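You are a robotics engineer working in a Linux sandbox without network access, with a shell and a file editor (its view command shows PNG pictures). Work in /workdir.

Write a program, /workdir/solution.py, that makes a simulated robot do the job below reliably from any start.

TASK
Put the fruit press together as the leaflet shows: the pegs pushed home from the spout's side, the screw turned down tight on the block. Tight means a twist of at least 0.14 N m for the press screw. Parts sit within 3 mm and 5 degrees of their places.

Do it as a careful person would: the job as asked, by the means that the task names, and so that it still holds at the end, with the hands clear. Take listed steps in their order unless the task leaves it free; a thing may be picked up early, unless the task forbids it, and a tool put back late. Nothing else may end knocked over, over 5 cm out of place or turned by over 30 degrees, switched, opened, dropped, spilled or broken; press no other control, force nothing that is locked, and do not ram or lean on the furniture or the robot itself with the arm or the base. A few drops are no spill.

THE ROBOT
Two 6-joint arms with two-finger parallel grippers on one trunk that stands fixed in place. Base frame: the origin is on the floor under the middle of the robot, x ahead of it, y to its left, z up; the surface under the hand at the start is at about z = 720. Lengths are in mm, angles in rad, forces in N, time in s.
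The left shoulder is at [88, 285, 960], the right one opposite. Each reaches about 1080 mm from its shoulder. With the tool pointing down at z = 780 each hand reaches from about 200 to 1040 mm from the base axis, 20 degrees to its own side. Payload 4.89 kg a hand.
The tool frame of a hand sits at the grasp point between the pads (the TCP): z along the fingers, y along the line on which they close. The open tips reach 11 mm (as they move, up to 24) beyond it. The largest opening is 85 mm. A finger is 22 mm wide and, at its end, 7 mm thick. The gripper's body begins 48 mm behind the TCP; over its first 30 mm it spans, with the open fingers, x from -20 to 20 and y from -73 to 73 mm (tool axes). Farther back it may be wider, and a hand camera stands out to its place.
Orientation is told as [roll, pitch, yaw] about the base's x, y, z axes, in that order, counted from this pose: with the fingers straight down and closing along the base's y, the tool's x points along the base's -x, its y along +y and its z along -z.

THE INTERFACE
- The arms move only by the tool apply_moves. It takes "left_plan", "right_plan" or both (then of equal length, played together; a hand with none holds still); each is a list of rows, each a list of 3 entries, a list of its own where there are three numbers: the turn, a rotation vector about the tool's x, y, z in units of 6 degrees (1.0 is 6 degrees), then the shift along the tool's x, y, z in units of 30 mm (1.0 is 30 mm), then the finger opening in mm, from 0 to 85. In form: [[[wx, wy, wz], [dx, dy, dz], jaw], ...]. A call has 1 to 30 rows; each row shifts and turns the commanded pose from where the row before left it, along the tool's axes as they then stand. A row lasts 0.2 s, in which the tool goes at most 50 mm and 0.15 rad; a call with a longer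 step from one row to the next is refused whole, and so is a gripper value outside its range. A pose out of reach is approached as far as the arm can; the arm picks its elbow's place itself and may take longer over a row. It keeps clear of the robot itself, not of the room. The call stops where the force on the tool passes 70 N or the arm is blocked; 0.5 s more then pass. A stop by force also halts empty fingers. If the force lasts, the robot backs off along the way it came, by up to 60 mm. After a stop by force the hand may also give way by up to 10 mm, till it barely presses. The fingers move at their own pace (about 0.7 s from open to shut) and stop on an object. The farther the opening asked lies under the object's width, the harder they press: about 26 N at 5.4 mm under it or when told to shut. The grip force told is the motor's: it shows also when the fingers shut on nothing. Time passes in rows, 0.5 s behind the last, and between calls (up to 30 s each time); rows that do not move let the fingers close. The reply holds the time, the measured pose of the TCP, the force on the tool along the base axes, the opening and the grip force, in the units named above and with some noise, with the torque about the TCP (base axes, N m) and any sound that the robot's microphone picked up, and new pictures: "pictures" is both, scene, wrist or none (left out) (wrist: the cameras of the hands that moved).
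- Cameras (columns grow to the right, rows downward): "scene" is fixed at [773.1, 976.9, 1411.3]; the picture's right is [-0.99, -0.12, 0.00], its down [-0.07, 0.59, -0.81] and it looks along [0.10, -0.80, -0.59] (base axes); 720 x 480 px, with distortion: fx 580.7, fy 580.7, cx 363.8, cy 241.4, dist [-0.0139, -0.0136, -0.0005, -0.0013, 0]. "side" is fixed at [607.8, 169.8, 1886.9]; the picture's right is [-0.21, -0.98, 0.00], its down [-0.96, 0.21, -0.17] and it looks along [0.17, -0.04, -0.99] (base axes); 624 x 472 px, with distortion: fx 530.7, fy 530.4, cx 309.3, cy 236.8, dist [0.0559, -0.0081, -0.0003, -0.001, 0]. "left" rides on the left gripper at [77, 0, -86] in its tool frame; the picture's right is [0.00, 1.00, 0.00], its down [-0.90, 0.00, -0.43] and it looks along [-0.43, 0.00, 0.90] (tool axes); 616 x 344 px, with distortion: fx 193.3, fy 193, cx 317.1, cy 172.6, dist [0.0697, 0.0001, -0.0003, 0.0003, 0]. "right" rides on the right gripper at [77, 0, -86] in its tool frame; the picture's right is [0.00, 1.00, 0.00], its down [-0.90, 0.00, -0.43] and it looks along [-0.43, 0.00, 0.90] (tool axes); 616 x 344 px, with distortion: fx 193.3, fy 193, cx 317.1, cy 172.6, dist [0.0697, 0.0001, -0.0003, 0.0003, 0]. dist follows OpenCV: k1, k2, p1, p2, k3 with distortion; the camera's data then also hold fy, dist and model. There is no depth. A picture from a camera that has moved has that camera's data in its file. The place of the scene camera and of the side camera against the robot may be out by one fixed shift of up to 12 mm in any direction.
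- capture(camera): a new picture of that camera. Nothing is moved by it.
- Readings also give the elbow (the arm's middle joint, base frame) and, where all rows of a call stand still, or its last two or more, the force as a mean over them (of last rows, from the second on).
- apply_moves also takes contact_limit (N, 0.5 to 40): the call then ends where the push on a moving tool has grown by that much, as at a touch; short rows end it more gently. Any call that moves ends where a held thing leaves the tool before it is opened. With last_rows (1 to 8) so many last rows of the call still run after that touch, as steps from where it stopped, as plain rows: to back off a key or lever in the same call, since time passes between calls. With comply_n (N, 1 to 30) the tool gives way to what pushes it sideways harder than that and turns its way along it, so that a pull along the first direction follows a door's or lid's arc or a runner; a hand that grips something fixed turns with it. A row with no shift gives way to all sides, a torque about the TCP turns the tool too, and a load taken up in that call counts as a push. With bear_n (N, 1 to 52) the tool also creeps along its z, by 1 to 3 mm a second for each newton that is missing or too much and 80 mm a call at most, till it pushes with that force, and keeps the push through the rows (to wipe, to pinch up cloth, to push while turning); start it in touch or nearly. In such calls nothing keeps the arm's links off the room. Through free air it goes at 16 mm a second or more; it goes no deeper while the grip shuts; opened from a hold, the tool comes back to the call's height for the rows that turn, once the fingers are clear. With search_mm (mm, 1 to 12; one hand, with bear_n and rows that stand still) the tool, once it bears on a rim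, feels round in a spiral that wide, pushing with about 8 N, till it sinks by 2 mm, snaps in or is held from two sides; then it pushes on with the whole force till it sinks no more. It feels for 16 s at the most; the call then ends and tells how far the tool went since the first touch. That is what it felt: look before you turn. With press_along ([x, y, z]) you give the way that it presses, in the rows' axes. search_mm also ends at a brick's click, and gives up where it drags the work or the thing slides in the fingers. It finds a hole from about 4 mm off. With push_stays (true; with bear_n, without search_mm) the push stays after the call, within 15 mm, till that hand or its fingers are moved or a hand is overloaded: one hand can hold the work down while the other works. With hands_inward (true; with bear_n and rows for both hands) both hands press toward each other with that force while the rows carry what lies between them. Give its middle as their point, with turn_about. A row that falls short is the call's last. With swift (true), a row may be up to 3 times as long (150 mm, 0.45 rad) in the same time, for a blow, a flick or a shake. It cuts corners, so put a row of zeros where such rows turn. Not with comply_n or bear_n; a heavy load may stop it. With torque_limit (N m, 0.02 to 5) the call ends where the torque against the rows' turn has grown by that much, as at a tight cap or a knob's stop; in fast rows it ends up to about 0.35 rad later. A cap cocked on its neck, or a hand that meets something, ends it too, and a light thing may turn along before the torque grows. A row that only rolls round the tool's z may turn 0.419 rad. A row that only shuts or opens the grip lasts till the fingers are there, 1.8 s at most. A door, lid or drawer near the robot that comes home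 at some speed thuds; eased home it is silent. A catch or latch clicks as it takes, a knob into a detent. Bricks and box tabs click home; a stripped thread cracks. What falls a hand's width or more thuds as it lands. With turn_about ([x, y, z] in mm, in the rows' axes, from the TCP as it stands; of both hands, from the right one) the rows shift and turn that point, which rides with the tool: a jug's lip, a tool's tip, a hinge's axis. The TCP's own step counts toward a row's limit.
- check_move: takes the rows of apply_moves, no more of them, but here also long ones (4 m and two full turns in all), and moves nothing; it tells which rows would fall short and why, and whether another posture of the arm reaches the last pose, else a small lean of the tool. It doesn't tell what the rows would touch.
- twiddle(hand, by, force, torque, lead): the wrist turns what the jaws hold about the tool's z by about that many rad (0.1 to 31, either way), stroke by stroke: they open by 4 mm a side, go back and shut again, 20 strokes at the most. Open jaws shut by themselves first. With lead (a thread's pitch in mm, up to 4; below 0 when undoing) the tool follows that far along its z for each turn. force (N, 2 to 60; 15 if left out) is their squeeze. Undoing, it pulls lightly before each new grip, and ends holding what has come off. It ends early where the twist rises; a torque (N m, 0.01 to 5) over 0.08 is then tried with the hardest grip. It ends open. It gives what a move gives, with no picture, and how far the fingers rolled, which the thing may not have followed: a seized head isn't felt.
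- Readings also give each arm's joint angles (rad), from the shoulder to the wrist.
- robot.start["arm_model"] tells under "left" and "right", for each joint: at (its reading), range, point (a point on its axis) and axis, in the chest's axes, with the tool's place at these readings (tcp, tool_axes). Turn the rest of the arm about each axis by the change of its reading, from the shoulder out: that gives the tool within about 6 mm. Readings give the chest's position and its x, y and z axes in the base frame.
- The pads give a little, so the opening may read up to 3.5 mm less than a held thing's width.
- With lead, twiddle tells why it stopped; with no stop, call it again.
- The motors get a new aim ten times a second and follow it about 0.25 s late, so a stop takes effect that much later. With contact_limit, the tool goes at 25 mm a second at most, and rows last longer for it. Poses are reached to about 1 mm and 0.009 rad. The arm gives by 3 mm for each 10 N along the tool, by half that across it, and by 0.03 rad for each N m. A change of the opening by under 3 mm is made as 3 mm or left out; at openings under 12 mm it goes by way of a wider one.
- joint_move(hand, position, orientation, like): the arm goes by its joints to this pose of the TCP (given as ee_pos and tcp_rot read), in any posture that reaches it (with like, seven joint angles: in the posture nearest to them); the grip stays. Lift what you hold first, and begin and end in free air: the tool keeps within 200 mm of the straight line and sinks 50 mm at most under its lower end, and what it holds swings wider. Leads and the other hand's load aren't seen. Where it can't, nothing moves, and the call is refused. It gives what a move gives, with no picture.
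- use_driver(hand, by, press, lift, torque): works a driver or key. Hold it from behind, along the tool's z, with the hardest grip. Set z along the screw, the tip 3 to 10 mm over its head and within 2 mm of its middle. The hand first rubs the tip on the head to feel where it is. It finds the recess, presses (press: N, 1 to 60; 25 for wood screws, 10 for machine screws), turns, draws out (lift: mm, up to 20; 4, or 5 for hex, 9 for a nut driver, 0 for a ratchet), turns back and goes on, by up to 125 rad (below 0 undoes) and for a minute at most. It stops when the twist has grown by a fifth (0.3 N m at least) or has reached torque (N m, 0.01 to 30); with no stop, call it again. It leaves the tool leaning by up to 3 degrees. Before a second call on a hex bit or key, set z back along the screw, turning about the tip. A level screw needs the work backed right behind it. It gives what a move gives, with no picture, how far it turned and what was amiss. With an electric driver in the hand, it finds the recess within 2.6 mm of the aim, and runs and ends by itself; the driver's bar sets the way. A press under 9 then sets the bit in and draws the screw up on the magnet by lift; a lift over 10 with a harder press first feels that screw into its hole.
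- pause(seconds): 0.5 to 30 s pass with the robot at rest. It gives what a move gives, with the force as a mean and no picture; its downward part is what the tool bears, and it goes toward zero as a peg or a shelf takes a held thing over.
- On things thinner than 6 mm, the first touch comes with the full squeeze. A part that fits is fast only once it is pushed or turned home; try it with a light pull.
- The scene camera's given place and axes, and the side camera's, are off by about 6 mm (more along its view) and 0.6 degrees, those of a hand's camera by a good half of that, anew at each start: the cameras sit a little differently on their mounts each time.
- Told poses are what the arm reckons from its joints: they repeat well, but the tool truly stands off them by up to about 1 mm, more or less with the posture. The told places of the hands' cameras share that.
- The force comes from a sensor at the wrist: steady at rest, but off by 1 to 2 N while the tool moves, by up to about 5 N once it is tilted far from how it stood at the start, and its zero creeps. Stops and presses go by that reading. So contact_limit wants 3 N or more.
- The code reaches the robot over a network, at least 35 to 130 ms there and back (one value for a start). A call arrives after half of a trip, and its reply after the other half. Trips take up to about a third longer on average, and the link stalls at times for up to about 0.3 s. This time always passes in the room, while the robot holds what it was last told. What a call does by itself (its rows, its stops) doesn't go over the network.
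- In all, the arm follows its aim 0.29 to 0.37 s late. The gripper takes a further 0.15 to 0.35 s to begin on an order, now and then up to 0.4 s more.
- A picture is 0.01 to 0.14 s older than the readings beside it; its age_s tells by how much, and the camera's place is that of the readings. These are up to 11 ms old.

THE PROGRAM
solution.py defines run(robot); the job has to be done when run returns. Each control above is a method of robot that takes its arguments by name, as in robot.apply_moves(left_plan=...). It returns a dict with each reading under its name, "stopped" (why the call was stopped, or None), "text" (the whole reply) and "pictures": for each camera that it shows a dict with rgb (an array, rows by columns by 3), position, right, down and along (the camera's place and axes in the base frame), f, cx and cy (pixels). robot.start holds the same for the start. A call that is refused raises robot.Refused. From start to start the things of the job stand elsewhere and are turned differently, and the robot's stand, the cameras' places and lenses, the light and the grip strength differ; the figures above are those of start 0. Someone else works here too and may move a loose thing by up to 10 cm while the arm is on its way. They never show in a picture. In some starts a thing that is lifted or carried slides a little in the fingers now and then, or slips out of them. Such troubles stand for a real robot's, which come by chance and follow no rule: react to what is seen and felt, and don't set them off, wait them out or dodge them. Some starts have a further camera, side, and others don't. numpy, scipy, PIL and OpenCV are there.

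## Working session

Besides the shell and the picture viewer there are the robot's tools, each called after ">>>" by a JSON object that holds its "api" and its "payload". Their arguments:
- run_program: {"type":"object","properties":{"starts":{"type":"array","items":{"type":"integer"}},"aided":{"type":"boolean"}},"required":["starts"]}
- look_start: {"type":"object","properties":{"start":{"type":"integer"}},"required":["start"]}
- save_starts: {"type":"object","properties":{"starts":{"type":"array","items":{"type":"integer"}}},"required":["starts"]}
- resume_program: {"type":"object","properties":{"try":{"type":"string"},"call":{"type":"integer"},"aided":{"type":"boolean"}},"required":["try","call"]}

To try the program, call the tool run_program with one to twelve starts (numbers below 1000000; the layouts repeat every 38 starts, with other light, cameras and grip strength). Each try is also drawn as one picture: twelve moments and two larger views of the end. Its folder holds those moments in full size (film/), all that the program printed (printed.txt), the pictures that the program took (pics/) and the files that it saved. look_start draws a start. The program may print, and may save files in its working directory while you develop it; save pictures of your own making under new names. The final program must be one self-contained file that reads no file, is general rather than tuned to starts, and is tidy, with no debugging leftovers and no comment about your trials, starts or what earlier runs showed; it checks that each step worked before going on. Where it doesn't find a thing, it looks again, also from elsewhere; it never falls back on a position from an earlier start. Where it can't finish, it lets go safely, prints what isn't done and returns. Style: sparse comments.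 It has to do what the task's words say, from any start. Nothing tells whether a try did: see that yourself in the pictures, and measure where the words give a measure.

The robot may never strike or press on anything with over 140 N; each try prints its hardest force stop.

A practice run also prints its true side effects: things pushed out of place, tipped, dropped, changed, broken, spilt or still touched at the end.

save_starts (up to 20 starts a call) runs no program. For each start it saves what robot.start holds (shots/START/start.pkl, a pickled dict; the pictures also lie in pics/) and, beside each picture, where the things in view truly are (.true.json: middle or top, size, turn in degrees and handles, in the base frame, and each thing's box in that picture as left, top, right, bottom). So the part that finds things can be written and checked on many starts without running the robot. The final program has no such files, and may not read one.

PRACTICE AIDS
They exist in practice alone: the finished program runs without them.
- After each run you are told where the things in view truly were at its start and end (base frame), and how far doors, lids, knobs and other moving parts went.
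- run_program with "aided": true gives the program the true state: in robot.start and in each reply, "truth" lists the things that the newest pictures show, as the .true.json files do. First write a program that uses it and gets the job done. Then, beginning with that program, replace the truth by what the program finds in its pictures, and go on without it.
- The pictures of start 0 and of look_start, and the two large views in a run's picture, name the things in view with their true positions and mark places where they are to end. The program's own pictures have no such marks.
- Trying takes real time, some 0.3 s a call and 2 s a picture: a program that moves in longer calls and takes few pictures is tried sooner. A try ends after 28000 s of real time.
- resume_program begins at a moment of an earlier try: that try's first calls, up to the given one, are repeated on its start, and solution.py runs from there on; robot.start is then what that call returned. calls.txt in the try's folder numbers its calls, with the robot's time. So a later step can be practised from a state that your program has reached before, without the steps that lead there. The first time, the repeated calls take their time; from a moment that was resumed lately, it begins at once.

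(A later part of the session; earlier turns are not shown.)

```bash
cd /workdir && cat src/h_hands.py src/i_job.py
```

```text
# ---------------------------------------------------------------- taking and putting

class Handler(Planner):
    def __init__(self, robot):
        super().__init__(robot)
        self.ceiling = np.full(GRID.shape[:2], 300.0)

    def confirm(self, arm, part):
        if not self.still_there([self.see(arm)], part):
            raise Trouble(f"the {part.kind} is not where it was")

    def feel(self, arm, goal, force, step=2.0):
        """Goes toward the goal until something is touched; returns the way that is left."""
        self.line(arm, goal, step, contact_limit=force)
        arm.aim = arm.pose
        return gap(arm.pose, goal)[0]

    def pinch(self, arm, part, grip):
        """Goes the last bit to the part and shuts the fingers on it."""
        goal = part.pose @ grip.tool
        if self.feel(arm, backed(goal, 6), 8, 5) > 4 or self.feel(arm, goal, 6) > 3:
            self.move(arm, backed(goal, APPROACH))
            raise Trouble(f"the fingers met something above the {part.kind}")
        self.set_jaw(arm, 0)
        log("  closed", arm.width, arm.force, inv(goal)[:3] @ arm.pose[:, 3])
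        if not max(grip.width - 8, 1.5) < arm.width < grip.width + 6:
            self.set_jaw(arm, grip.opening)
            self.move(arm, backed(goal, APPROACH))
            raise Trouble(f"the {part.kind} was not caught")
        offset = apply(inv(goal), arm.pose[:3, 3]) * (1, 0, 1)
        arm.held, arm.holding, part.holder = part, arm.width, arm
        part.grip = part.fast_grip = inv(grip.tool @ frame(offset))

    def take(self, part, plan):
        arm, grip = plan.arm, plan.grip
        log("take", part.kind, arm.name, plan.score, np.degrees(arm.solve(part.pose @ grip.tool)[0]))
        self.park(self.other(arm))
        for _ in range(3):
            before = part.pose
            self.travel(arm, backed(part.pose @ grip.tool, APPROACH), grip.opening)
            self.confirm(arm, part)
            if gap(before, part.pose)[0] < 4:
                break
        part.came_from = part.pose
        self.pinch(arm, part, grip)
        self.move(arm, shifted(arm.pose, Z * (14 if part is self.base else LIFT)), 12)
        log("  lifted", arm.width, arm.force, arm.torque)
        self.look_at_load(arm)

    def look_at_load(self, arm):
        """Measures how the part sits in the fingers; it is taken to have slid only if that fits clearly better."""
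        part, view, world = arm.held, self.see(arm), self.world

        def attempt(start, freedom, reaches):
            part.pose = start
            world.fit([view], {part: freedom}, reaches)
            return world.quality([view], part, 0.9)[0], part.pose

        fast = arm.pose @ part.fast_grip
        score, pose = attempt(fast, HELD_FAST, (3, 2, 2, 1.5))
        other = 0
        if score < 0.85:
            down = arm.pose[:3, :3] @ unit(arm.pose[2, :3] * (-1, 0, -1))
            starts = [fast, shifted(fast, down * 7)] + [part.pivot() @ spin(Y, a) @ inv(part.pivot()) @ fast for a in (-0.15, 0.15)]
            other, slid = max((attempt(T, SLID, (12, 9, 7, 5, 3, 2, 2, 1.5)) for T in starts), key=lambda fit: fit[0])
            if other > max(score + 0.2, 0.6):
                pose, part.fast_grip = slid, inv(arm.pose) @ slid
        part.pose, part.grip = pose, inv(arm.pose) @ pose
        log("  in hand", part.kind, (part.middle() - part.middle(fast)) @ arm.pose[:3, :3],
            np.degrees(rotvec(part.pose[:3, :3] @ fast[:3, :3].T) @ arm.pose[:3, :3]), score, other)
        return view

    def let_go(self, arm):
        part = arm.held
        arm.held = part.holder = None
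        arm.aim = arm.pose
        self.set_jaw(arm, arm.width + 12)
        self.move(arm, backed(arm.pose, 35), 15)

    def put_down(self, arm, pose):
        part = arm.held
        riders = [(p, inv(part.came_from) @ p.pose) for p in self.press()[1:] if part is self.base]
        self.travel(arm, shifted(pose, Z * 20) @ inv(part.grip))
        self.look_at_load(arm)
        self.settle(arm, shifted(pose, Z * 14) @ inv(part.grip))
        left = self.feel(arm, shifted(pose, Z * -6) @ inv(part.grip), 4, 1.5)
        log("  down", left, arm.force)
        self.let_go(arm)
        part.pose = self.world.rested(part)
        for rider, place in riders:
            rider.pose = part.pose @ place
        self.confirm(arm, part)

    def move_aside(self, part, usable):
        """Puts the part on a free spot of the table from which usable(pose) holds, if there is one."""
        if not self.plan(part, spot_on_table(shifted(part.pose, Z * 5))):
            return False
        top = apply(part.pose, part.shape.points)[:, 2].max() - self.world.z
        for pose in self.free_spots(part, self.ceiling < top + 5):
            plan = usable(pose) and self.plan(part, spot_on_table(pose))
            if plan:
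                log("aside", part.kind, part.middle(), part.middle(pose))
                self.take(part, plan)
                self.put_down(plan.arm, pose)
                return True
        return False

    def make_room(self, part):
        """Moves the nearest thing that may be moved away from the part."""
        points = apply(part.pose, part.shape.points)
        others = [(p.distance(points).min(), p) for p in self.loose() if p is not part and p.kind != "stand"]
        for distance, other in sorted(others, key=lambda entry: entry[0]):
            if distance < 70 and self.move_aside(other, lambda T: part.distance(apply(T, other.shape.points)).min() > 70):
                return True
        return False

    def fetch(self, parts, seat):
        """Takes one of the parts in a grip that suits the seat, if need be by way of a handier spot."""
        for _ in range(4):
            plans = [(plan, part) for part in parts for plan in [self.plan(part, seat)] if plan]
            if plans:
                plan, part = max(plans, key=lambda entry: entry[0].score)
                self.take(part, plan)
                return plan
            if not any(self.move_aside(part, functools.partial(self.plan, part, seat)) for part in parts):
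                if not any(map(self.make_room, parts)):
                    break
        raise Trouble(f"there is no way to take the {parts[0].kind}")


# ---------------------------------------------------------------- the job

def post_wish(grip):
    """The camera should look from the side of the short tenon."""
    return 0 if grip.tool[2, 0] < 0 else 8


def peg_wish(grip):
    """The hand leans toward the tip with its camera behind, so that it sees the hole."""
    lean = np.degrees(np.arcsin(grip.tool[0, 2]))
    return abs(lean - 22) / 2 if 10 < lean < 35 and grip.tool[0, 0] < 0 else np.inf


def beam_wish(grip):
    return 0 if grip.cost < 20 else np.inf


def screw_wish(grip):
    """By the knob, with the camera on the side of the tip."""
    return 0 if grip.width > 40 and grip.tool[2, 0] < -0.3 and grip.tool[2, 2] < 0.05 else np.inf


class Step:
    """A part's place in the base's frame, the way out of it, and how far out the part first meets its seat."""

    def __init__(self, name, spot, turns, way, mouth, wish=None, play=(0, 0, 8)):
        self.name, self.kind, self.spot, self.turns = name, name.split()[-1], np.array(spot, float), turns
        self.way, self.mouth, self.wish, self.play = way, mouth, wish, np.array([*play, 0, 0, 0], float)


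ENDS = (POST_X, -POST_X)
BEAM_FOOT = POST_FOOT + SHOULDER
HALF_TURNS = [np.eye(4), spin(Z, np.pi)]
ANY_TURN = [spin(Z, a) for a in ROUND]


def peg_steps(name, hole):
    return [Step(name, (x, SIDE_Y, POST_FOOT + hole), [spin(Z, -np.pi / 2)], Y, PEG_SHAFT, peg_wish, (8, 0, 0)) for x in ENDS]


STEPS = [
    *[Step("post", (x, 0, POST_FOOT), HALF_TURNS, Z, SILL_TOP - POST_FOOT, post_wish) for x in ENDS],
    *peg_steps("lower peg", LOW_HOLE),
    Step("basket", (0, 0, PAN_FLOOR), ANY_TURN, Z, PAN_TOP - PAN_FLOOR, play=(5, 5, 0)),
    Step("block", (0, 0, PAN_FLOOR + PULP_TOP), ANY_TURN, Z, BASKET_TOP - PULP_TOP),
    Step("beam", (0, 0, BEAM_FOOT), HALF_TURNS, Z, 230 - SHOULDER, beam_wish),
    *peg_steps("upper peg", HIGH_HOLE),
    Step("screw", (0, 0, BEAM_FOOT + NUT_TOP - SCREW_TIP), ANY_TURN, Z, SCREW_TIP, screw_wish)]

# Where to try in turn when a part misses its seat: two shifts across its way in mm, a turn about it in degrees.
SEARCH = [(0, 0, 0), (0, 0, 0), (2.2, 0, 0), (-2.2, 0, 0), (0, 2.2, 0), (0, -2.2, 0),
          (2, 2, 1), (-2, -2, -1), (-2, 2, -1), (2, -2, 1)]
TIGHT = 0.28


@functools.lru_cache(None)
def low_balls():
    """The parts of the hand that come near the table while the lower pegs go in."""
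    balls = hand_balls(20)
    balls = balls[balls[:, 3] > 20]
    poses = [frame((x, y, 52), pointing(-np.pi / 2, rad(25))) for x in ENDS for y in (50, 85, 120)]
    balls = np.vstack([np.c_[apply(T, balls[:, :3]), balls[:, 3]] for T in poses])
    return balls[balls[:, 2] - balls[:, 3] < 100]


def headroom(site, P):
    """How tall a thing may be at these points without hindering the work at this site."""
    P = apply(inv(site), np.concatenate([P[..., :2], np.full_like(P[..., :1], site[2, 3])], -1))[..., :2]
    room = np.where(np.hypot(np.maximum(np.abs(P[..., 0]) - POST_X, 0), P[..., 1]) < 94, 0.0, 300.0)
    for *centre, height, r in low_balls():
        room = np.where(norm(P - centre, axis=-1) < r + 12, np.minimum(room, height - r - 12), room)
    return room


class Job(Handler):
    def __init__(self, robot):
        super().__init__(robot)
        self.tight = False

    def fitted(self, step):
        return next((p for p in self.world.parts if p.step is step), None)

    def seat(self, step, site=None):
        site = self.base.pose if site is None else site
        place = site @ frame(step.spot)
        for part in self.press():
            if step.kind == "block" and part.kind == "basket":
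                place[:2, 3] = part.pose[:2, 3]
        return Seat([place @ T for T in step.turns], site[:3, :3] @ step.way * (step.mouth + 14), step.wish)

    # ------------------------------------------------------------ the place of work

    def reach_at(self, site):
        """The least slack that the arms have in the hardest poses of the job."""
        def slack(arm, spots, lean, yaw=-np.pi / 2):
            return min(arm.slack(site @ frame(spot, pointing(yaw, rad(lean)))) for spot in spots)

        posts = slack(self.left, [(x, 0, z) for x in ENDS for z in (132, 190)], 55)
        beam = max(slack(self.left, [(0, 0, 280)], 0, yaw) for yaw in (0, np.pi))
        pegs = min(max(slack(arm, [(x, 45, z), (x, 110, z)], 22) for arm in self.arms) for x in ENDS for z in (50, 240))
        return min(posts, beam, pegs, max(slack(arm, [(0, 0, 355)], 0) for arm in self.arms))

    def in_the_way(self, site):
        loose = [(p, apply(p.pose, p.shape.points)) for p in self.loose()]
        return [p for p, P in loose if (headroom(site, P) < P[:, 2] - site[2, 3]).any()]

    def choose_site(self):
        """A place for the base, spout toward the robot, that the arms reach and where little is in the way."""
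        world, options = self.world, []
        inland = ndimage.binary_erosion(world.table, iterations=10)
        grid = itertools.product(range(690, 860, 15), range(-140, 200, 20), rad((60, 75, 90, 105)))
        for site in [self.base.pose] + [flat(x, y, world.z, yaw) for x, y, yaw in grid]:
            feet = apply(site, [(a, b, 0) for a in (-67, 67) for b in (-80, 80)])
            corners = apply(site, [(a, b, 0) for a in (-140, 0, 140) for b in (-90, 0, 200)])
            reach = self.reach_at(site)
            if reach > 12 and lookup(inland, feet).all() and lookup(world.fixture_gap, corners).min() > 50:
                cost = sum({"peg": 1.0, "stand": 20.0}.get(p.kind, 1.5) for p in self.in_the_way(site))
                options.append((cost - min(reach, 30) / 20 - (site is self.base.pose), site))
        if not options:
            raise Trouble("there is no room to work")
        return min(options, key=lambda option: option[0])[1]

    def set_base(self):
        if self.base.pose is None:
            raise Trouble("the base is not to be found")
        stays = len(self.press()) > 1 and self.reach_at(self.base.pose) > 0
        site = self.base.pose if stays else self.choose_site()
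        log("site", site[:3, 3], np.degrees(heading(site[:, 0])), *[p.kind for p in self.in_the_way(site)])
        self.ceiling = headroom(site, GRID)
        moves = site is not self.base.pose
        for part in sorted(self.in_the_way(site), key=lambda p: p.middle()[0]):
            if part.kind != "stand" and not stays:
                if not self.move_aside(part, functools.partial(self.handy, part, site)):
                    raise Trouble(f"the {part.kind} is in the way")
        if moves:
            self.put_down(self.fetch([self.base], spot_on_table(site)).arm, site)

    def handy(self, part, site, pose):
        """Whether the part can be taken from that pose to its place in a press at the site."""
        before, self.base.pose = self.base.pose, site
        plan = self.plan(part, self.seat(next(s for s in STEPS if s.kind == part.kind)), pose)
        self.base.pose = before
        return plan

    # ------------------------------------------------------------ fitting a part

    def sight_press(self, view):
        if self.world.quality([view], self.base)[1] > 6:
            before = [p.pose for p in self.press()]
            self.world.fit([view], {self.press(): STANDING})
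            score, weight = self.world.quality([view], self.base)
            log("  press", (inv(before[0]) @ self.base.pose)[:3, 3], np.degrees(gap(before[0], self.base.pose)[1]), score, weight)
            if score < 0.35:
                for part, pose in zip(self.press(), before):
                    part.pose = pose
                raise Trouble("the press is not where it was")

    def line_up(self, arm, step, goal):
        """Brings the held part in front of its seat, by sight."""
        def wanted(out):
            seat = self.seat(step)
            return shifted(seat.goals[goal], unit(seat.entry) * (step.mouth + out))

        part = arm.held
        # The beam hides the press from the camera, so the first look is taken from beside it.
        aside = self.base.pose[:3, 1] * (48 if step.kind == "beam" else 0)
        self.travel(arm, shifted(wanted(14), aside) @ inv(part.grip))
        for number in range(4):
            view = self.look_at_load(arm)
            if number == 0 or step.kind != "beam":
                self.sight_press(view)
            d, a = gap(part.pose, wanted(7))
            if d < 2 and a < rad(1.5):
                break
            self.move(arm, wanted(7) @ inv(part.grip))

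    def push(self, arm, home, way, mouth):
        """Feels the held part into its seat, giving way sideways; returns how far from home it stopped."""
        self.settle(arm, shifted(home, way * (mouth + 4)))
        self.rest()
        zero, aside, out = arm.force, np.zeros(3), mouth + 4
        while out > -5:
            out -= 1.5 if out > mouth - 7 or out < 5 else min(4.0, out - 3)
            for _ in range(4):
                self.line(arm, shifted(home, way * out + aside))
                force = arm.force - zero
                across = force - way * (force @ way)
                if norm(across) < 1.8:
                    break
                aside = aside + across * min(0.2, 0.8 / norm(across))
            if force @ way > 2.2:
                break
        left = (arm.pose - home)[:3, 3] @ way
        log("  push", out, left, force, aside)
        return left

    def insert(self, arm, step, goal):
        for a, b, twist in SEARCH:
            self.line_up(arm, step, goal)
            seat = self.seat(step)
            way, along = unit(seat.entry), self.base.pose[:3, 0]
            place = seat.goals[goal]
            place = frame(place[:3, 3] + along * a + np.cross(way, along) * b, turn(way * rad(twist)) @ place[:3, :3])
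            home = place @ inv(arm.held.grip)
            if self.push(arm, home, way, step.mouth) < min(step.mouth - 10, 15):
                return
            self.move(arm, shifted(home, way * (step.mouth + 8)), 10)
        raise Trouble(f"the {step.name} does not go in")

    def misfit(self, views, part):
        """How far a fitted part is from its place."""
        seat = self.seat(part.step)
        place = min(seat.goals, key=lambda T: gap(T, part.pose)[1])
        self.world.fit(views, {part: part.step.play}, (7, 5, 3, 2, 1.5))
        score, weight = self.world.quality(views, part)
        log("  misfit", part.kind, (inv(place) @ part.pose)[:3, 3], score, weight)
        return gap(place, part.pose)[0]

    def fit_part(self, step):
        parts = [p for p in self.loose() if p.kind == step.kind]
        if not parts:
            raise Trouble(f"the {step.name} is not to be found")
        _, arm, grip, goal = self.fetch(parts, self.seat(step))
        part = arm.held
        self.insert(arm, step, goal)
        self.let_go(arm)
        part.step, part.pose = step, self.seat(step).goals[goal]
        view = self.see(arm)
        self.sight_press(view)
        self.misfit([view], part)

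    # ------------------------------------------------------------ the screw

    def tighten(self):
        screw = self.fitted(STEPS[-1])
        arm = max(self.arms, key=lambda a: a.slack(self.base.pose @ frame((0, 0, 355), pointing(-np.pi / 2))))
        self.park(self.other(arm))

        def over(height=0.0):
            """The hand at the knob, rolled back as far as it goes, with the pads along two of the knob's sides."""
            T = frame(apply(screw.pose, Z * (KNOB + tip_reach(50) - 12 + height)), pointing(heading(screw.pose[:, 1])))
            return T @ spin(Z, np.ceil((arm.solve(T)[0][5] - rad(165)) / rad(60)) * rad(60))

        self.travel(arm, over(35), 72)
        log("  over", np.degrees(arm.solve(arm.pose)[0]))
        view = self.see(arm)
        self.sight_press(view)
        for _ in range(12):
            if self.feel(arm, over(), 8, 5) > 4:
                raise Trouble("the fingers met something above the knob")
            self.rest()
            zero = arm.torque[2]
            self.set_jaw(arm, 0)
            log("  knob", arm.width, arm.force, apply(inv(self.base.pose), screw.pose[:3, 3]))
            if arm.width < 40:
                self.set_jaw(arm, 72)
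                raise Trouble("the knob was not caught")
            self.tight = self.stroke(arm, screw, zero)
            self.set_jaw(arm, 72)
            if self.tight:
                break
            self.play({arm: [arm.aim @ spin(Z, -rad(a)) for a in range(20, 241, 20)]})
        self.move(arm, backed(arm.pose, 35), 15)
        self.sight_press(self.see(arm))
        if not self.tight:
            raise Trouble("the screw does not get tight")

    def stroke(self, arm, screw, zero):
        """Turns the screw by 240 degrees, in small steps when it nears the block; tells whether it is tight."""
        turned = 0
        while turned < 240:
            spare = apply(inv(self.base.pose), screw.pose[:3, 3])[2] - (PAN_FLOOR + PULP_TOP + BLOCK_TOP)
            gentle = spare < 4.5 or arm.torque[2] - zero > 0.1
            rows, angle = (1, 5) if gentle else (min(6, (240 - turned) // 10) or 1, 10)
            plan = [[[0, 0, angle / 6], [0, 0, 0], 0]] * rows
            before = arm.pose
            reply = self.note(self.robot.apply_moves(pictures="none", bear_n=4, torque_limit=0.45, **{arm.name + "_plan": plan}))
            arm.aim = arm.pose
            roll = rotvec(before[:3, :3].T @ arm.pose[:3, :3])[2]
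            screw.pose = screw.pose @ frame(Z * -PITCH * roll / (2 * np.pi), turn(-Z * roll))
            turned += rows * angle
            log("   turn", turned, spare, arm.pose[2, 3] - self.world.z, f"{arm.torque[2] - zero:.3f}", arm.force, reply["stopped"] or "")
            if arm.torque[2] - zero > TIGHT:
                return True
        return False

    # ------------------------------------------------------------ the whole

    def free_hands(self):
        for arm in self.arms:
            if arm.held:
                self.put_down(arm, arm.held.came_from)

    def missing(self):
        return [step.name for step in STEPS if not self.fitted(step)] + ["tightening"] * (not self.tight)

    def work(self):
        for _ in range(8):
            try:
                self.free_hands()
                self.take_stock()
                self.set_base()
                for step in STEPS:
                    if not self.fitted(step):
                        self.fit_part(step)
                self.tighten()
                break
            except (Trouble, self.robot.Refused) as trouble:
                print("Setback:", trouble)
        for arm in self.arms:
            self.park(arm)
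        print("Not done: " + ", ".join(self.missing()) if self.missing() else "The press is put together.")
```

```bash
cd /workdir && for s in 4 7 9 0; do echo == $s; grep -E "   turn|setback|Not done" runs/012_start$s/printed.txt | sed 's/.*   turn/   turn/' | cut -c1-170 | head -24; done
```

```text
== 4
   turn 60 42.53 324.74 0.020 [-2.1 0.0 1.7] 
   turn 120 41.19 323.34 0.030 [-1.7 -1.7 2.5] 
   turn 180 39.86 321.84 0.030 [-2.5 -2.6 3.4] 
   turn 240 38.53 320.54 0.030 [-2.6 -2.5 3.2] 
   turn 60 37.19 320.44 0.040 [-2.2 -0.3 3.5] 
   turn 120 35.85 319.14 0.020 [-2.2 -0.7 2.4] 
   turn 180 34.52 318.04 0.030 [-2.5 0.3 2.8] 
   turn 240 33.18 316.74 0.050 [-3.2 -0.1 1.2] 
   turn 60 31.85 315.24 0.050 [-2.7 -0.4 2.7] 
   turn 120 30.52 313.94 0.040 [-2.6 0.0 2.7] 
   turn 180 29.19 312.74 0.020 [-2.9 0.1 3.4] 
   turn 240 27.86 311.54 0.050 [-1.4 1.3 3.5] 
   turn 60 26.52 310.24 0.030 [-2.4 0.3 3.2] 
   turn 120 25.19 309.14 0.030 [-2.5 0.2 2.3] 
   turn 180 23.86 307.64 0.030 [-1.2 1.0 3.2] 
   turn 240 22.52 306.24 0.040 [-1.3 0.5 2.7] 
   turn 60 21.19 304.34 0.040 [-1.7 -1.3 4.5] 
   turn 120 19.85 303.14 0.040 [-1.5 -1.9 3.8] 
   turn 180 18.52 301.74 0.030 [-1.4 -1.6 3.1] 
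   turn 240 17.18 300.44 0.050 [-1.7 -0.6 3.5] 
   turn 60 15.84 298.14 0.020 [-1.4 0.0 3.2] 
   turn 120 14.51 297.04 0.030 [-2.0 -0.6 2.5] 
   turn 180 13.18 295.54 0.020 [-0.5 1.3 3.5] 
   turn 240 11.84 294.34 0.040 [-0.7 0.3 2.2] 
== 7
   turn 60 42.26 325.64 0.030 [-0.8 -0.2 2.3] 
   turn 120 40.93 324.34 0.020 [-0.9 0.1 3.8] 
   turn 180 39.60 323.04 0.030 [-0.2 0.5 2.1] 
   turn 240 38.26 321.54 0.030 [-0.4 0.8 2.8] 
   turn 60 36.93 320.14 0.020 [-1.1 0.0 2.9] 
   turn 120 35.60 318.84 0.030 [-0.5 0.2 2.8] 
   turn 180 34.26 317.24 0.030 [0.3 0.7 3.2] 
   turn 240 32.93 315.94 0.040 [0.0 1.1 3.7] 
   turn 60 31.59 314.14 0.030 [-0.2 1.1 2.6] 
   turn 120 30.26 312.94 0.040 [0.0 0.6 2.8] 
   turn 180 28.92 311.54 0.040 [-0.1 0.9 3.2] 
   turn 240 27.59 310.04 0.030 [0.3 1.2 4.3] 
   turn 60 26.26 309.14 0.040 [1.7 -0.1 2.8] 
   turn 120 24.93 307.84 0.040 [0.8 1.3 3.6] 
   turn 180 23.60 306.54 0.030 [0.6 0.3 2.3] 
   turn 240 22.26 305.24 0.040 [0.2 0.5 3.0] 
   turn 60 20.92 303.64 0.020 [-0.7 0.3 2.4] 
   turn 120 19.59 302.44 0.020 [-0.5 0.6 2.9] 
   turn 180 18.26 301.04 0.020 [-0.3 0.8 3.0] 
   turn 240 16.92 299.64 0.030 [-0.5 0.8 3.0] 
   turn 60 15.59 297.54 0.040 [-0.3 -0.3 2.6] 
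   turn 120 14.26 296.34 0.050 [0.4 -0.8 2.1] 
   turn 180 12.92 294.84 0.040 [-0.3 0.8 3.3] 
   turn 240 11.59 293.44 0.060 [0.0 0.0 2.5] 
== 9
   turn 60 42.68 326.52 0.020 [-0.7 -1.4 2.2] 
   turn 120 41.34 325.22 0.040 [-0.4 -1.5 2.9] 
   turn 180 40.01 323.72 0.030 [-0.8 -0.2 2.5] 
   turn 240 38.68 322.52 0.020 [0.3 -0.5 2.4] 
   turn 60 37.34 319.32 0.030 [0.0 -0.7 3.2] 
   turn 120 36.01 318.02 0.040 [0.4 -0.6 3.4] 
   turn 180 34.68 316.62 0.030 [0.6 -1.1 2.4] 
   turn 240 33.35 315.52 0.020 [0.0 -0.5 2.9] 
   turn 60 32.01 314.12 0.030 [-0.3 -1.0 3.4] 
   turn 120 30.68 312.92 0.040 [-0.2 -1.4 3.4] 
   turn 180 29.35 311.42 0.030 [-1.9 -2.3 2.6] 
   turn 240 28.01 310.12 0.040 [-1.6 -2.3 3.0] 
   turn 60 26.68 308.92 0.050 [-0.8 -2.6 2.2] 
   turn 120 25.35 307.52 0.060 [-1.3 -2.3 2.2] 
   turn 180 24.01 306.22 0.050 [-1.6 -2.0 3.1] 
   turn 240 22.68 304.82 0.060 [-2.5 -1.6 3.0] 
   turn 60 21.35 303.62 0.030 [0.2 -0.6 3.2] 
   turn 120 20.02 302.32 0.030 [0.3 -0.5 2.7] 
   turn 180 18.69 300.92 0.010 [-1.1 -2.2 3.2] 
   turn 240 17.36 299.62 0.040 [-0.1 -1.2 1.9] 
   turn 60 16.02 298.62 0.050 [0.1 -0.9 2.7] 
   turn 120 14.69 297.32 0.040 [0.2 -0.6 3.1] 
   turn 180 13.36 295.82 0.050 [-0.1 -0.5 2.2] 
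   turn 240 12.02 294.32 0.040 [-1.8 -2.2 2.6] 
== 0
   turn 60 42.40 325.78 0.020 [1.8 -0.3 2.2] 
   turn 120 41.07 324.48 0.040 [2.1 -1.7 4.4] 
   turn 180 39.73 323.18 0.020 [1.8 -0.8 3.4] 
   turn 240 38.40 321.78 0.030 [0.6 -1.4 2.5] 
   turn 60 37.07 319.88 0.050 [-0.1 -0.1 3.1] 
   turn 120 35.74 318.38 0.050 [-0.1 0.0 1.7] 
   turn 180 34.41 317.18 0.040 [0.9 -0.5 2.2] 
   turn 240 33.07 316.08 0.060 [0.5 -0.2 2.1] 
   turn 60 31.74 314.28 0.020 [-0.5 -0.4 2.9] 
   turn 120 30.41 312.98 0.020 [-1.0 1.3 1.1] 
   turn 180 29.08 311.78 0.030 [-0.9 1.7 3.9] 
   turn 240 27.74 310.48 0.010 [0.5 1.3 2.3] 
   turn 60 26.41 309.18 0.030 [0.6 0.6 3.6] 
   turn 120 25.08 307.78 0.030 [-1.1 -0.5 2.7] 
   turn 180 23.74 306.48 0.040 [0.2 0.1 3.0] 
   turn 240 22.41 305.18 0.030 [1.1 0.7 2.5] 
   turn 60 21.07 303.58 0.050 [0.8 -0.1 1.9] 
   turn 120 19.75 302.28 0.050 [0.8 0.0 2.4] 
   turn 180 18.41 300.98 0.050 [0.9 1.6 3.0] 
   turn 240 17.08 299.68 0.050 [0.6 0.3 4.3] 
   turn 60 15.74 298.68 0.040 [0.5 -0.3 2.3] 
   turn 120 14.42 297.28 0.040 [-0.2 0.5 2.7] 
   turn 180 13.08 296.18 0.030 [0.7 1.6 2.4] 
   turn 240 11.75 294.38 0.030 [0.7 1.0 2.8] 
```

```bash
cd /workdir && for s in 4 7 9 0 13 21; do echo == $s; grep -E "   turn|Setback|Not done|knob" runs/012_start$s/printed.txt | sed 's/.*   turn/   turn/' | cut -c1-150 | awk '{ if ($1=="turn" && $3>5) next; print}' | awk 'NR<=14 || NR%4==0' | head -42; done
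```

```text
== 4
Setback: the press is not where it was
  knob 49.90 [-1.1 -0.6 -0.2] [0.0 0.0 209.2]
  knob 49.90 [-1.3 -0.5 -0.5] [0.0 0.0 203.9]
  knob 49.90 [-0.6 -0.4 0.2] [0.0 0.0 198.6]
  knob 49.90 [-0.2 -0.2 -0.4] [0.0 0.0 193.2]
  knob 49.90 [-0.6 -1.6 -0.1] [0.0 0.0 187.9]
  knob 49.90 [0.0 -0.4 0.2] [0.0 0.0 182.5]
  knob 49.90 [0.1 -0.4 0.4] [0.0 0.0 177.2]
  knob 49.90 [-0.5 -0.9 -0.1] [0.0 0.0 171.9]
   turn 65 3.84 288.44 0.050 [-0.5 -0.9 3.7] 
   turn 70 3.73 288.34 0.040 [-0.3 -1.2 2.8] 
   turn 75 3.62 288.24 0.050 [-0.9 -1.0 3.5] 
   turn 80 3.51 288.14 0.040 [-0.2 -1.2 3.2] 
   turn 85 3.40 288.04 0.050 [-1.0 -1.2 5.4] 
   turn 95 3.17 287.74 0.080 [-0.7 -1.2 3.6] 
   turn 115 2.73 287.34 0.260 [-1.6 -0.6 3.8] 
   turn 135 2.44 287.74 0.120 [-0.8 -0.8 0.1] stopped in row 1 (left hand): the torque grew by the amount asked; the commanded pose is now the measure
   turn 155 2.32 287.74 0.140 [-0.5 -0.5 -0.1] stopped in row 1 (left hand): the torque grew by the amount asked; the commanded pose is now the measur
   turn 175 2.21 287.84 0.130 [-0.6 -0.7 0.1] stopped in row 1 (left hand): the torque grew by the amount asked; the commanded pose is now the measure
   turn 195 2.08 287.64 0.120 [-0.7 -0.5 -0.2] stopped in row 1 (left hand): the torque grew by the amount asked; the commanded pose is now the measur
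   turn 215 1.97 287.64 0.120 [-0.7 -0.1 -0.4] stopped in row 1 (left hand): the torque grew by the amount asked; the commanded pose is now the measur
   turn 235 1.85 287.44 0.120 [-0.3 -1.0 -0.1] stopped in row 1 (left hand): the torque grew by the amount asked; the commanded pose is now the measur
   turn 10 1.73 287.74 0.070 [0.2 -0.1 -1.3] stopped in row 1 (left hand): the torque grew by the amount asked; the commanded pose is now the measured
   turn 30 1.62 287.54 -0.010 [0.1 -0.2 -1.2] stopped in row 1 (left hand): the torque grew by the amount asked; the commanded pose is now the measure
   turn 50 1.50 287.64 0.100 [-0.8 -1.0 -0.5] stopped in row 1 (left hand): the torque grew by the amount asked; the commanded pose is now the measure
   turn 70 1.39 287.74 0.120 [-1.1 -0.6 -0.4] stopped in row 1 (left hand): the torque grew by the amount asked; the commanded pose is now the measure
   turn 90 1.27 287.74 0.110 [-0.8 -0.4 -0.9] stopped in row 1 (left hand): the torque grew by the amount asked; the commanded pose is now the measure
   turn 110 1.16 288.04 0.110 [-0.4 -0.1 -0.8] stopped in row 1 (left hand): the torque grew by the amount asked; the commanded pose is now the measur
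   turn 130 1.04 287.74 0.010 [0.2 -1.1 -0.8] stopped in row 1 (left hand): the torque grew by the amount asked; the commanded pose is now the measure
   turn 150 0.92 287.54 0.110 [-0.3 -0.3 -0.6] stopped in row 1 (left hand): the torque grew by the amount asked; the commanded pose is now the measur
   turn 170 0.80 287.64 0.100 [-0.9 -0.4 -0.4] stopped in row 1 (left hand): the torque grew by the amount asked; the commanded pose is now the measur
   turn 190 0.69 287.74 0.110 [-0.7 -0.2 -0.6] stopped in row 1 (left hand): the torque grew by the amount asked; the commanded pose is now the measur
   turn 210 0.56 287.84 0.130 [-1.1 -0.7 -0.3] stopped in row 1 (left hand): the torque grew by the amount asked; the commanded pose is now the measur
   turn 230 0.45 288.34 0.160 [-0.4 -0.7 0.3] stopped in row 1 (left hand): the torque grew by the amount asked; the commanded pose is now the measure
   turn 5 0.35 286.34 0.170 [0.3 -0.2 0.7] stopped in row 1 (left hand): the torque grew by the amount asked; the commanded pose is now the measured o
   turn 25 0.22 286.44 0.100 [0.2 -0.8 -1.1] stopped in row 1 (left hand): the torque grew by the amount asked; the commanded pose is now the measured
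   turn 45 0.09 286.64 0.110 [-1.0 -0.5 -0.5] stopped in row 1 (left hand): the torque grew by the amount asked; the commanded pose is now the measure
   turn 65 -0.02 286.34 0.120 [-0.7 -0.6 -0.8] stopped in row 1 (left hand): the torque grew by the amount asked; the commanded pose is now the measur
   turn 85 -0.14 286.34 0.090 [-0.4 -0.6 -1.9] stopped in row 1 (left hand): the torque grew by the amount asked; the commanded pose is now the measur
   turn 105 -0.25 286.24 0.100 [-0.6 -0.3 -0.7] stopped in row 1 (left hand): the torque grew by the amount asked; the commanded pose is now the measu
   turn 125 -0.37 286.64 0.110 [-0.7 -0.5 -0.3] stopped in row 1 (left hand): the torque grew by the amount asked; the commanded pose is now the measu
   turn 145 -0.48 286.54 0.110 [-0.6 -0.5 -0.5] stopped in row 1 (left hand): the torque grew by the amount asked; the commanded pose is now the measu
== 7
Setback: the post slipped out of the left hand
Setback: the fingers met something above the post
  knob 50.00 [0.0 0.3 0.3] [-0.0 0.0 209.0]
  knob 50.00 [0.0 0.1 -0.8] [-0.0 0.0 203.6]
  knob 50.40 [-0.1 0.3 -0.4] [-0.0 0.0 198.3]
  knob 50.00 [0.8 0.4 2.3] [-0.0 0.0 193.0]
  knob 50.00 [-0.8 0.4 -0.4] [-0.0 0.0 187.6]
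  knob 50.00 [-0.1 -0.1 -0.6] [-0.0 0.0 182.3]
  knob 50.00 [-0.2 0.2 -0.9] [-0.0 0.0 177.0]
  knob 50.00 [-1.5 -0.6 -0.4] [-0.0 0.0 171.6]
   turn 60 4.93 287.74 0.040 [-0.7 -1.2 3.6] 
   turn 65 3.59 287.64 0.040 [-0.4 -0.1 3.7] 
   turn 70 3.48 287.54 0.040 [-0.3 -0.6 3.1] 
   turn 75 3.37 287.44 0.050 [-0.2 0.4 3.2] 
   turn 85 3.15 287.24 0.050 [-0.9 -1.1 3.3] 
   turn 105 2.70 286.74 0.170 [-0.3 -1.0 3.9] 
   turn 125 2.26 287.34 0.170 [-0.3 0.1 0.5] stopped in row 1 (left hand): the torque grew by the amount asked; the commanded pose is now the measured
   turn 145 2.11 287.24 0.230 [-0.3 0.1 -0.1] stopped in row 1 (left hand): the torque grew by the amount asked; the commanded pose is now the measure
   turn 165 1.99 287.04 0.140 [-0.4 0.3 -0.2] stopped in row 1 (left hand): the torque grew by the amount asked; the commanded pose is now the measure
   turn 185 1.87 286.74 0.130 [0.0 0.4 0.0] stopped in row 1 (left hand): the torque grew by the amount asked; the commanded pose is now the measured 
   turn 205 1.75 286.74 0.120 [0.0 0.1 -0.6] stopped in row 1 (left hand): the torque grew by the amount asked; the commanded pose is now the measured
   turn 225 1.64 286.74 0.110 [0.0 0.5 -0.3] stopped in row 1 (left hand): the torque grew by the amount asked; the commanded pose is now the measured
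  knob 51.10 [1.1 0.5 0.1] [-0.0 0.0 168.2]
   turn 20 1.42 287.84 0.080 [0.2 0.4 -1.2] stopped in row 1 (left hand): the torque grew by the amount asked; the commanded pose is now the measured 
   turn 40 1.33 288.04 0.130 [-0.7 0.5 -1.0] stopped in row 1 (left hand): the torque grew by the amount asked; the commanded pose is now the measured
   turn 60 1.22 288.24 0.130 [-0.4 0.0 -0.5] stopped in row 1 (left hand): the torque grew by the amount asked; the commanded pose is now the measured
   turn 80 1.12 288.04 0.120 [-0.5 0.4 -1.0] stopped in row 1 (left hand): the torque grew by the amount asked; the commanded pose is now the measured
   turn 100 1.01 287.84 0.130 [-0.2 0.5 -1.2] stopped in row 1 (left hand): the torque grew by the amount asked; the commanded pose is now the measure
   turn 120 0.89 288.14 0.120 [-0.4 0.4 -0.8] stopped in row 1 (left hand): the torque grew by the amount asked; the commanded pose is now the measure
   turn 140 0.78 288.24 0.110 [-0.5 0.8 -0.6] stopped in row 1 (left hand): the torque grew by the amount asked; the commanded pose is now the measure
   turn 160 0.67 288.24 0.120 [-0.4 0.6 -0.5] stopped in row 1 (left hand): the torque grew by the amount asked; the commanded pose is now the measure
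   turn 180 0.55 288.04 0.110 [-0.4 0.4 -1.1] stopped in row 1 (left hand): the torque grew by the amount asked; the commanded pose is now the measure
   turn 200 0.45 288.04 0.130 [-0.4 0.2 -0.9] stopped in row 1 (left hand): the torque grew by the amount asked; the commanded pose is now the measure
   turn 220 0.34 288.34 0.130 [-0.9 0.4 -0.7] stopped in row 1 (left hand): the torque grew by the amount asked; the commanded pose is now the measure
   turn 240 0.23 288.34 0.110 [-0.5 0.5 -0.3] stopped in row 1 (left hand): the torque grew by the amount asked; the commanded pose is now the measure
   turn 15 0.12 286.84 0.180 [-0.1 0.6 -0.4] stopped in row 1 (left hand): the torque grew by the amount asked; the commanded pose is now the measured
   turn 35 0.01 286.84 0.110 [-0.4 0.8 -0.4] stopped in row 1 (left hand): the torque grew by the amount asked; the commanded pose is now the measured
   turn 55 -0.11 286.54 0.090 [-0.6 0.4 -0.5] stopped in row 1 (left hand): the torque grew by the amount asked; the commanded pose is now the measure
   turn 75 -0.22 286.54 0.100 [-0.7 0.3 -0.5] stopped in row 1 (left hand): the torque grew by the amount asked; the commanded pose is now the measure
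   turn 95 -0.32 286.44 0.110 [-0.7 0.7 -0.4] stopped in row 1 (left hand): the torque grew by the amount asked; the commanded pose is now the measure
   turn 115 -0.43 286.54 0.120 [-0.8 0.8 0.2] stopped in row 1 (left hand): the torque grew by the amount asked; the commanded pose is now the measure
   turn 135 -0.55 286.54 0.100 [-0.7 0.7 -0.4] stopped in row 1 (left hand): the torque grew by the amount asked; the commanded pose is now the measur
== 9
Setback: the lower peg does not go in
Setback: the upper peg does not go in
Setback: the fingers met something above the knob
  knob 50.90 [-0.7 -1.3 0.3] [0.0 0.0 209.4]
  knob 50.40 [-0.6 -1.2 -0.1] [0.0 0.0 204.0]
  knob 49.90 [-0.6 -1.9 -0.3] [0.0 0.0 198.7]
  knob 50.40 [-0.6 -1.3 -0.2] [0.0 0.0 193.4]
  knob 49.90 [-0.1 -1.6 -0.5] [0.0 0.0 188.1]
  knob 49.90 [-0.2 -1.3 -0.3] [0.0 0.0 182.7]
  knob 49.90 [-0.4 -0.9 0.0] [0.0 0.0 177.4]
  knob 50.40 [-0.4 -1.3 1.9] [0.0 0.0 172.1]
   turn 65 4.03 288.12 0.050 [1.2 -3.1 3.8] 
   turn 70 3.91 288.02 0.010 [-0.4 -1.5 4.0] 
   turn 75 3.81 287.92 0.030 [0.3 -1.6 2.4] 
   turn 85 3.58 287.72 0.010 [1.2 -2.8 3.6] 
   turn 105 3.14 287.42 0.130 [0.1 -1.4 2.2] 
   turn 125 2.71 287.22 0.350 [-0.6 -2.4 5.6] 
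== 0
Setback: the block slipped out of the right hand
  knob 49.90 [-1.0 0.3 -0.1] [-0.0 0.0 209.1]
  knob 49.90 [0.4 0.3 0.1] [-0.0 0.0 203.8]
  knob 49.90 [-0.5 -0.2 0.3] [-0.0 0.0 198.4]
  knob 49.90 [0.9 0.1 0.0] [-0.0 0.0 193.1]
  knob 49.90 [0.4 -0.3 -0.1] [-0.0 0.0 187.8]
  knob 49.90 [1.0 0.2 2.6] [-0.0 0.0 182.4]
  knob 49.90 [0.1 0.0 -0.3] [-0.0 0.0 177.1]
  knob 49.90 [0.4 -0.2 -0.3] [-0.0 0.0 171.8]
   turn 65 3.75 286.98 0.020 [0.8 0.3 4.1] 
   turn 70 3.64 286.88 0.030 [0.6 -0.1 3.4] 
   turn 75 3.52 286.78 0.030 [0.6 0.2 3.7] 
   turn 80 3.42 286.68 0.030 [0.5 0.2 3.7] 
   turn 85 3.31 286.58 0.030 [0.6 -0.6 4.0] 
   turn 95 3.09 286.68 0.060 [0.6 -0.5 3.8] 
   turn 115 2.64 286.28 0.240 [0.0 -0.5 3.9] 
== 13
Setback: the upper peg does not go in
  knob 50.40 [0.0 1.0 1.0] [0.0 -0.0 209.3]
  knob 49.90 [0.1 1.0 0.7] [0.0 -0.0 203.9]
  knob 49.90 [0.1 1.2 0.6] [0.0 -0.0 198.6]
  knob 49.90 [-0.1 2.2 0.6] [0.0 -0.0 193.3]
  knob 49.90 [0.1 0.1 0.3] [0.0 -0.0 187.9]
  knob 49.90 [0.7 1.8 0.4] [0.0 -0.0 182.6]
  knob 49.90 [-0.1 1.1 0.5] [0.0 -0.0 177.2]
  knob 49.90 [0.0 0.8 0.3] [0.0 -0.0 171.9]
   turn 65 3.87 288.66 0.020 [0.3 0.1 4.9] 
   turn 70 3.76 288.56 0.040 [0.1 -0.2 3.6] 
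   turn 75 3.65 288.46 0.020 [0.4 0.1 5.0] 
   turn 80 3.54 288.36 0.040 [0.5 -0.2 3.7] 
   turn 85 3.42 288.26 0.030 [1.0 0.5 4.8] 
   turn 95 3.21 288.16 0.070 [1.0 0.1 3.7] 
   turn 115 2.77 287.56 0.250 [1.1 1.6 3.5] 
   turn 135 2.46 288.06 0.180 [0.2 1.7 0.8] stopped in row 1 (right hand): the torque grew by the amount asked; the commanded pose is now the measured
   turn 155 2.32 288.26 0.130 [0.3 1.5 0.8] stopped in row 1 (right hand): the torque grew by the amount asked; the commanded pose is now the measured
   turn 175 2.18 288.46 0.220 [0.5 1.3 1.0] stopped in row 1 (right hand): the torque grew by the amount asked; the commanded pose is now the measured
   turn 195 2.04 288.26 0.230 [0.6 1.4 1.3] stopped in row 1 (right hand): the torque grew by the amount asked; the commanded pose is now the measured
   turn 215 1.91 288.26 0.200 [0.2 1.5 0.6] stopped in row 1 (right hand): the torque grew by the amount asked; the commanded pose is now the measured
   turn 235 1.75 288.16 0.190 [0.3 1.6 0.7] stopped in row 1 (right hand): the torque grew by the amount asked; the commanded pose is now the measured
   turn 10 1.61 287.96 0.080 [0.3 1.7 -0.8] stopped in row 1 (right hand): the torque grew by the amount asked; the commanded pose is now the measured
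   turn 30 1.47 287.86 0.020 [-0.4 1.4 -0.6] stopped in row 1 (right hand): the torque grew by the amount asked; the commanded pose is now the measure
   turn 50 1.34 287.66 0.060 [0.2 1.8 -1.2] stopped in row 1 (right hand): the torque grew by the amount asked; the commanded pose is now the measured
   turn 70 1.19 287.66 0.000 [0.4 2.1 -1.3] stopped in row 1 (right hand): the torque grew by the amount asked; the commanded pose is now the measured
   turn 90 1.06 287.46 -0.010 [1.0 1.4 -1.8] stopped in row 1 (right hand): the torque grew by the amount asked; the commanded pose is now the measure
   turn 110 0.92 287.36 -0.010 [0.6 1.5 -1.1] stopped in row 1 (right hand): the torque grew by the amount asked; the commanded pose is now the measur
   turn 130 0.78 287.76 -0.040 [1.3 1.3 -1.4] stopped in row 1 (right hand): the torque grew by the amount asked; the commanded pose is now the measur
   turn 150 0.64 287.76 0.020 [-0.2 1.6 -0.8] stopped in row 1 (right hand): the torque grew by the amount asked; the commanded pose is now the measur
   turn 170 0.50 287.56 -0.120 [0.8 1.8 0.0] stopped in row 1 (right hand): the torque grew by the amount asked; the commanded pose is now the measure
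   turn 190 0.35 287.66 0.070 [-0.3 1.8 -0.6] stopped in row 1 (right hand): the torque grew by the amount asked; the commanded pose is now the measur
   turn 210 0.21 287.66 -0.070 [0.2 1.8 -0.6] stopped in row 1 (right hand): the torque grew by the amount asked; the commanded pose is now the measur
   turn 230 0.07 287.76 0.070 [0.4 1.8 -0.8] stopped in row 1 (right hand): the torque grew by the amount asked; the commanded pose is now the measure
   turn 5 -0.01 286.56 0.020 [1.3 2.0 0.5] stopped in row 1 (right hand): the torque grew by the amount asked; the commanded pose is now the measured 
   turn 25 -0.17 286.96 0.190 [0.6 1.3 0.8] stopped in row 1 (right hand): the torque grew by the amount asked; the commanded pose is now the measured
   turn 45 -0.32 286.86 0.200 [0.2 1.9 0.6] stopped in row 1 (right hand): the torque grew by the amount asked; the commanded pose is now the measured
   turn 65 -0.47 286.76 0.170 [0.2 1.7 0.7] stopped in row 1 (right hand): the torque grew by the amount asked; the commanded pose is now the measured
   turn 85 -0.60 286.96 0.200 [0.1 1.8 0.7] stopped in row 1 (right hand): the torque grew by the amount asked; the commanded pose is now the measured
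   turn 105 -0.74 287.06 0.210 [0.7 1.7 0.6] stopped in row 1 (right hand): the torque grew by the amount asked; the commanded pose is now the measure
   turn 125 -0.90 286.76 0.230 [0.5 2.0 0.5] stopped in row 1 (right hand): the torque grew by the amount asked; the commanded pose is now the measure
   turn 145 -1.04 286.76 0.240 [0.9 1.5 0.5] stopped in row 1 (right hand): the torque grew by the amount asked; the commanded pose is now the measure
== 21
Setback: the beam slipped out of the left hand
Setback: the upper peg does not go in
  knob 50.00 [0.7 1.4 0.1] [-0.0 0.0 208.8]
  knob 50.00 [0.4 0.7 -0.2] [-0.0 0.0 203.5]
  knob 50.00 [0.4 0.2 0.3] [-0.0 0.0 198.2]
  knob 50.00 [0.0 -0.3 -0.5] [-0.0 0.0 192.8]
  knob 50.00 [0.2 0.8 1.8] [-0.0 0.0 187.5]
  knob 50.00 [0.5 0.5 -0.2] [-0.0 0.0 182.1]
  knob 50.00 [-0.1 -0.2 -0.2] [-0.0 0.0 176.8]
  knob 50.00 [0.6 -0.8 -0.3] [-0.0 0.0 171.5]
   turn 60 4.77 287.90 0.050 [0.5 -1.4 3.2] 
   turn 65 3.44 287.70 0.050 [1.1 -1.8 3.1] 
   turn 70 3.33 287.60 0.050 [1.4 -0.5 3.4] 
   turn 75 3.22 287.50 0.020 [0.8 -1.3 3.0] 
   turn 85 3.00 287.20 0.030 [1.0 -1.3 3.4] 
   turn 105 2.56 286.70 0.170 [0.9 -0.5 4.8] 
   turn 125 2.11 287.10 0.120 [0.9 0.9 -0.3] stopped in row 1 (right hand): the torque grew by the amount asked; the commanded pose is now the measure
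   turn 145 1.98 287.10 0.200 [0.1 0.6 -0.1] stopped in row 1 (right hand): the torque grew by the amount asked; the commanded pose is now the measure
   turn 165 1.85 287.00 0.200 [0.7 0.5 -0.3] stopped in row 1 (right hand): the torque grew by the amount asked; the commanded pose is now the measure
   turn 185 1.71 287.20 0.190 [0.1 0.9 -0.2] stopped in row 1 (right hand): the torque grew by the amount asked; the commanded pose is now the measure
   turn 205 1.59 287.30 0.220 [0.3 0.8 -0.4] stopped in row 1 (right hand): the torque grew by the amount asked; the commanded pose is now the measure
   turn 225 1.45 287.40 0.200 [-0.3 0.4 0.2] stopped in row 1 (right hand): the torque grew by the amount asked; the commanded pose is now the measure
  knob 50.40 [0.6 0.9 -0.6] [-0.0 0.0 168.0]
   turn 20 1.20 286.60 0.000 [0.2 0.8 -2.8] stopped in row 1 (right hand): the torque grew by the amount asked; the commanded pose is now the measured
   turn 40 1.05 286.70 -0.040 [0.9 0.8 -1.7] stopped in row 1 (right hand): the torque grew by the amount asked; the commanded pose is now the measure
   turn 60 0.91 286.60 -0.060 [1.0 0.6 -2.7] stopped in row 1 (right hand): the torque grew by the amount asked; the commanded pose is now the measure
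   turn 80 0.79 286.80 0.100 [0.1 0.7 -1.4] stopped in row 1 (right hand): the torque grew by the amount asked; the commanded pose is now the measured
   turn 100 0.67 286.70 0.090 [-0.2 1.1 -2.2] stopped in row 1 (right hand): the torque grew by the amount asked; the commanded pose is now the measur
   turn 120 0.55 286.60 0.040 [0.5 -0.3 -2.0] stopped in row 1 (right hand): the torque grew by the amount asked; the commanded pose is now the measur
   turn 140 0.43 287.20 0.110 [0.1 1.0 -1.5] stopped in row 1 (right hand): the torque grew by the amount asked; the commanded pose is now the measure
   turn 160 0.31 287.40 0.120 [0.0 0.8 -0.6] stopped in row 1 (right hand): the torque grew by the amount asked; the commanded pose is now the measure
   turn 180 0.17 287.50 0.140 [0.3 0.3 -0.5] stopped in row 1 (right hand): the torque grew by the amount asked; the commanded pose is now the measure
   turn 200 0.04 287.60 0.140 [0.7 1.2 -0.6] stopped in row 1 (right hand): the torque grew by the amount asked; the commanded pose is now the measure
   turn 220 -0.08 287.60 0.220 [0.0 0.6 -0.2] stopped in row 1 (right hand): the torque grew by the amount asked; the commanded pose is now the measur
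   turn 240 -0.22 287.60 0.190 [0.3 1.1 -0.3] stopped in row 1 (right hand): the torque grew by the amount asked; the commanded pose is now the measur
   turn 15 -0.37 285.60 -0.010 [1.1 0.2 -0.5] stopped in row 1 (right hand): the torque grew by the amount asked; the commanded pose is now the measur
   turn 35 -0.52 285.40 -0.020 [1.0 0.6 -0.5] stopped in row 1 (right hand): the torque grew by the amount asked; the commanded pose is now the measur
   turn 55 -0.64 285.30 0.120 [0.7 0.8 -0.2] stopped in row 1 (right hand): the torque grew by the amount asked; the commanded pose is now the measure
   turn 75 -0.76 285.10 0.110 [0.7 0.8 -0.3] stopped in row 1 (right hand): the torque grew by the amount asked; the commanded pose is now the measure
   turn 95 -0.89 285.00 0.110 [0.3 0.5 -0.4] stopped in row 1 (right hand): the torque grew by the amount asked; the commanded pose is now the measure
   turn 115 -1.03 285.00 0.000 [0.6 -0.2 -0.4] stopped in row 1 (right hand): the torque grew by the amount asked; the commanded pose is now the measu
   turn 135 -1.17 285.10 -0.020 [0.7 1.2 -0.6] stopped in row 1 (right hand): the torque grew by the amount asked; the commanded pose is now the measu
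```

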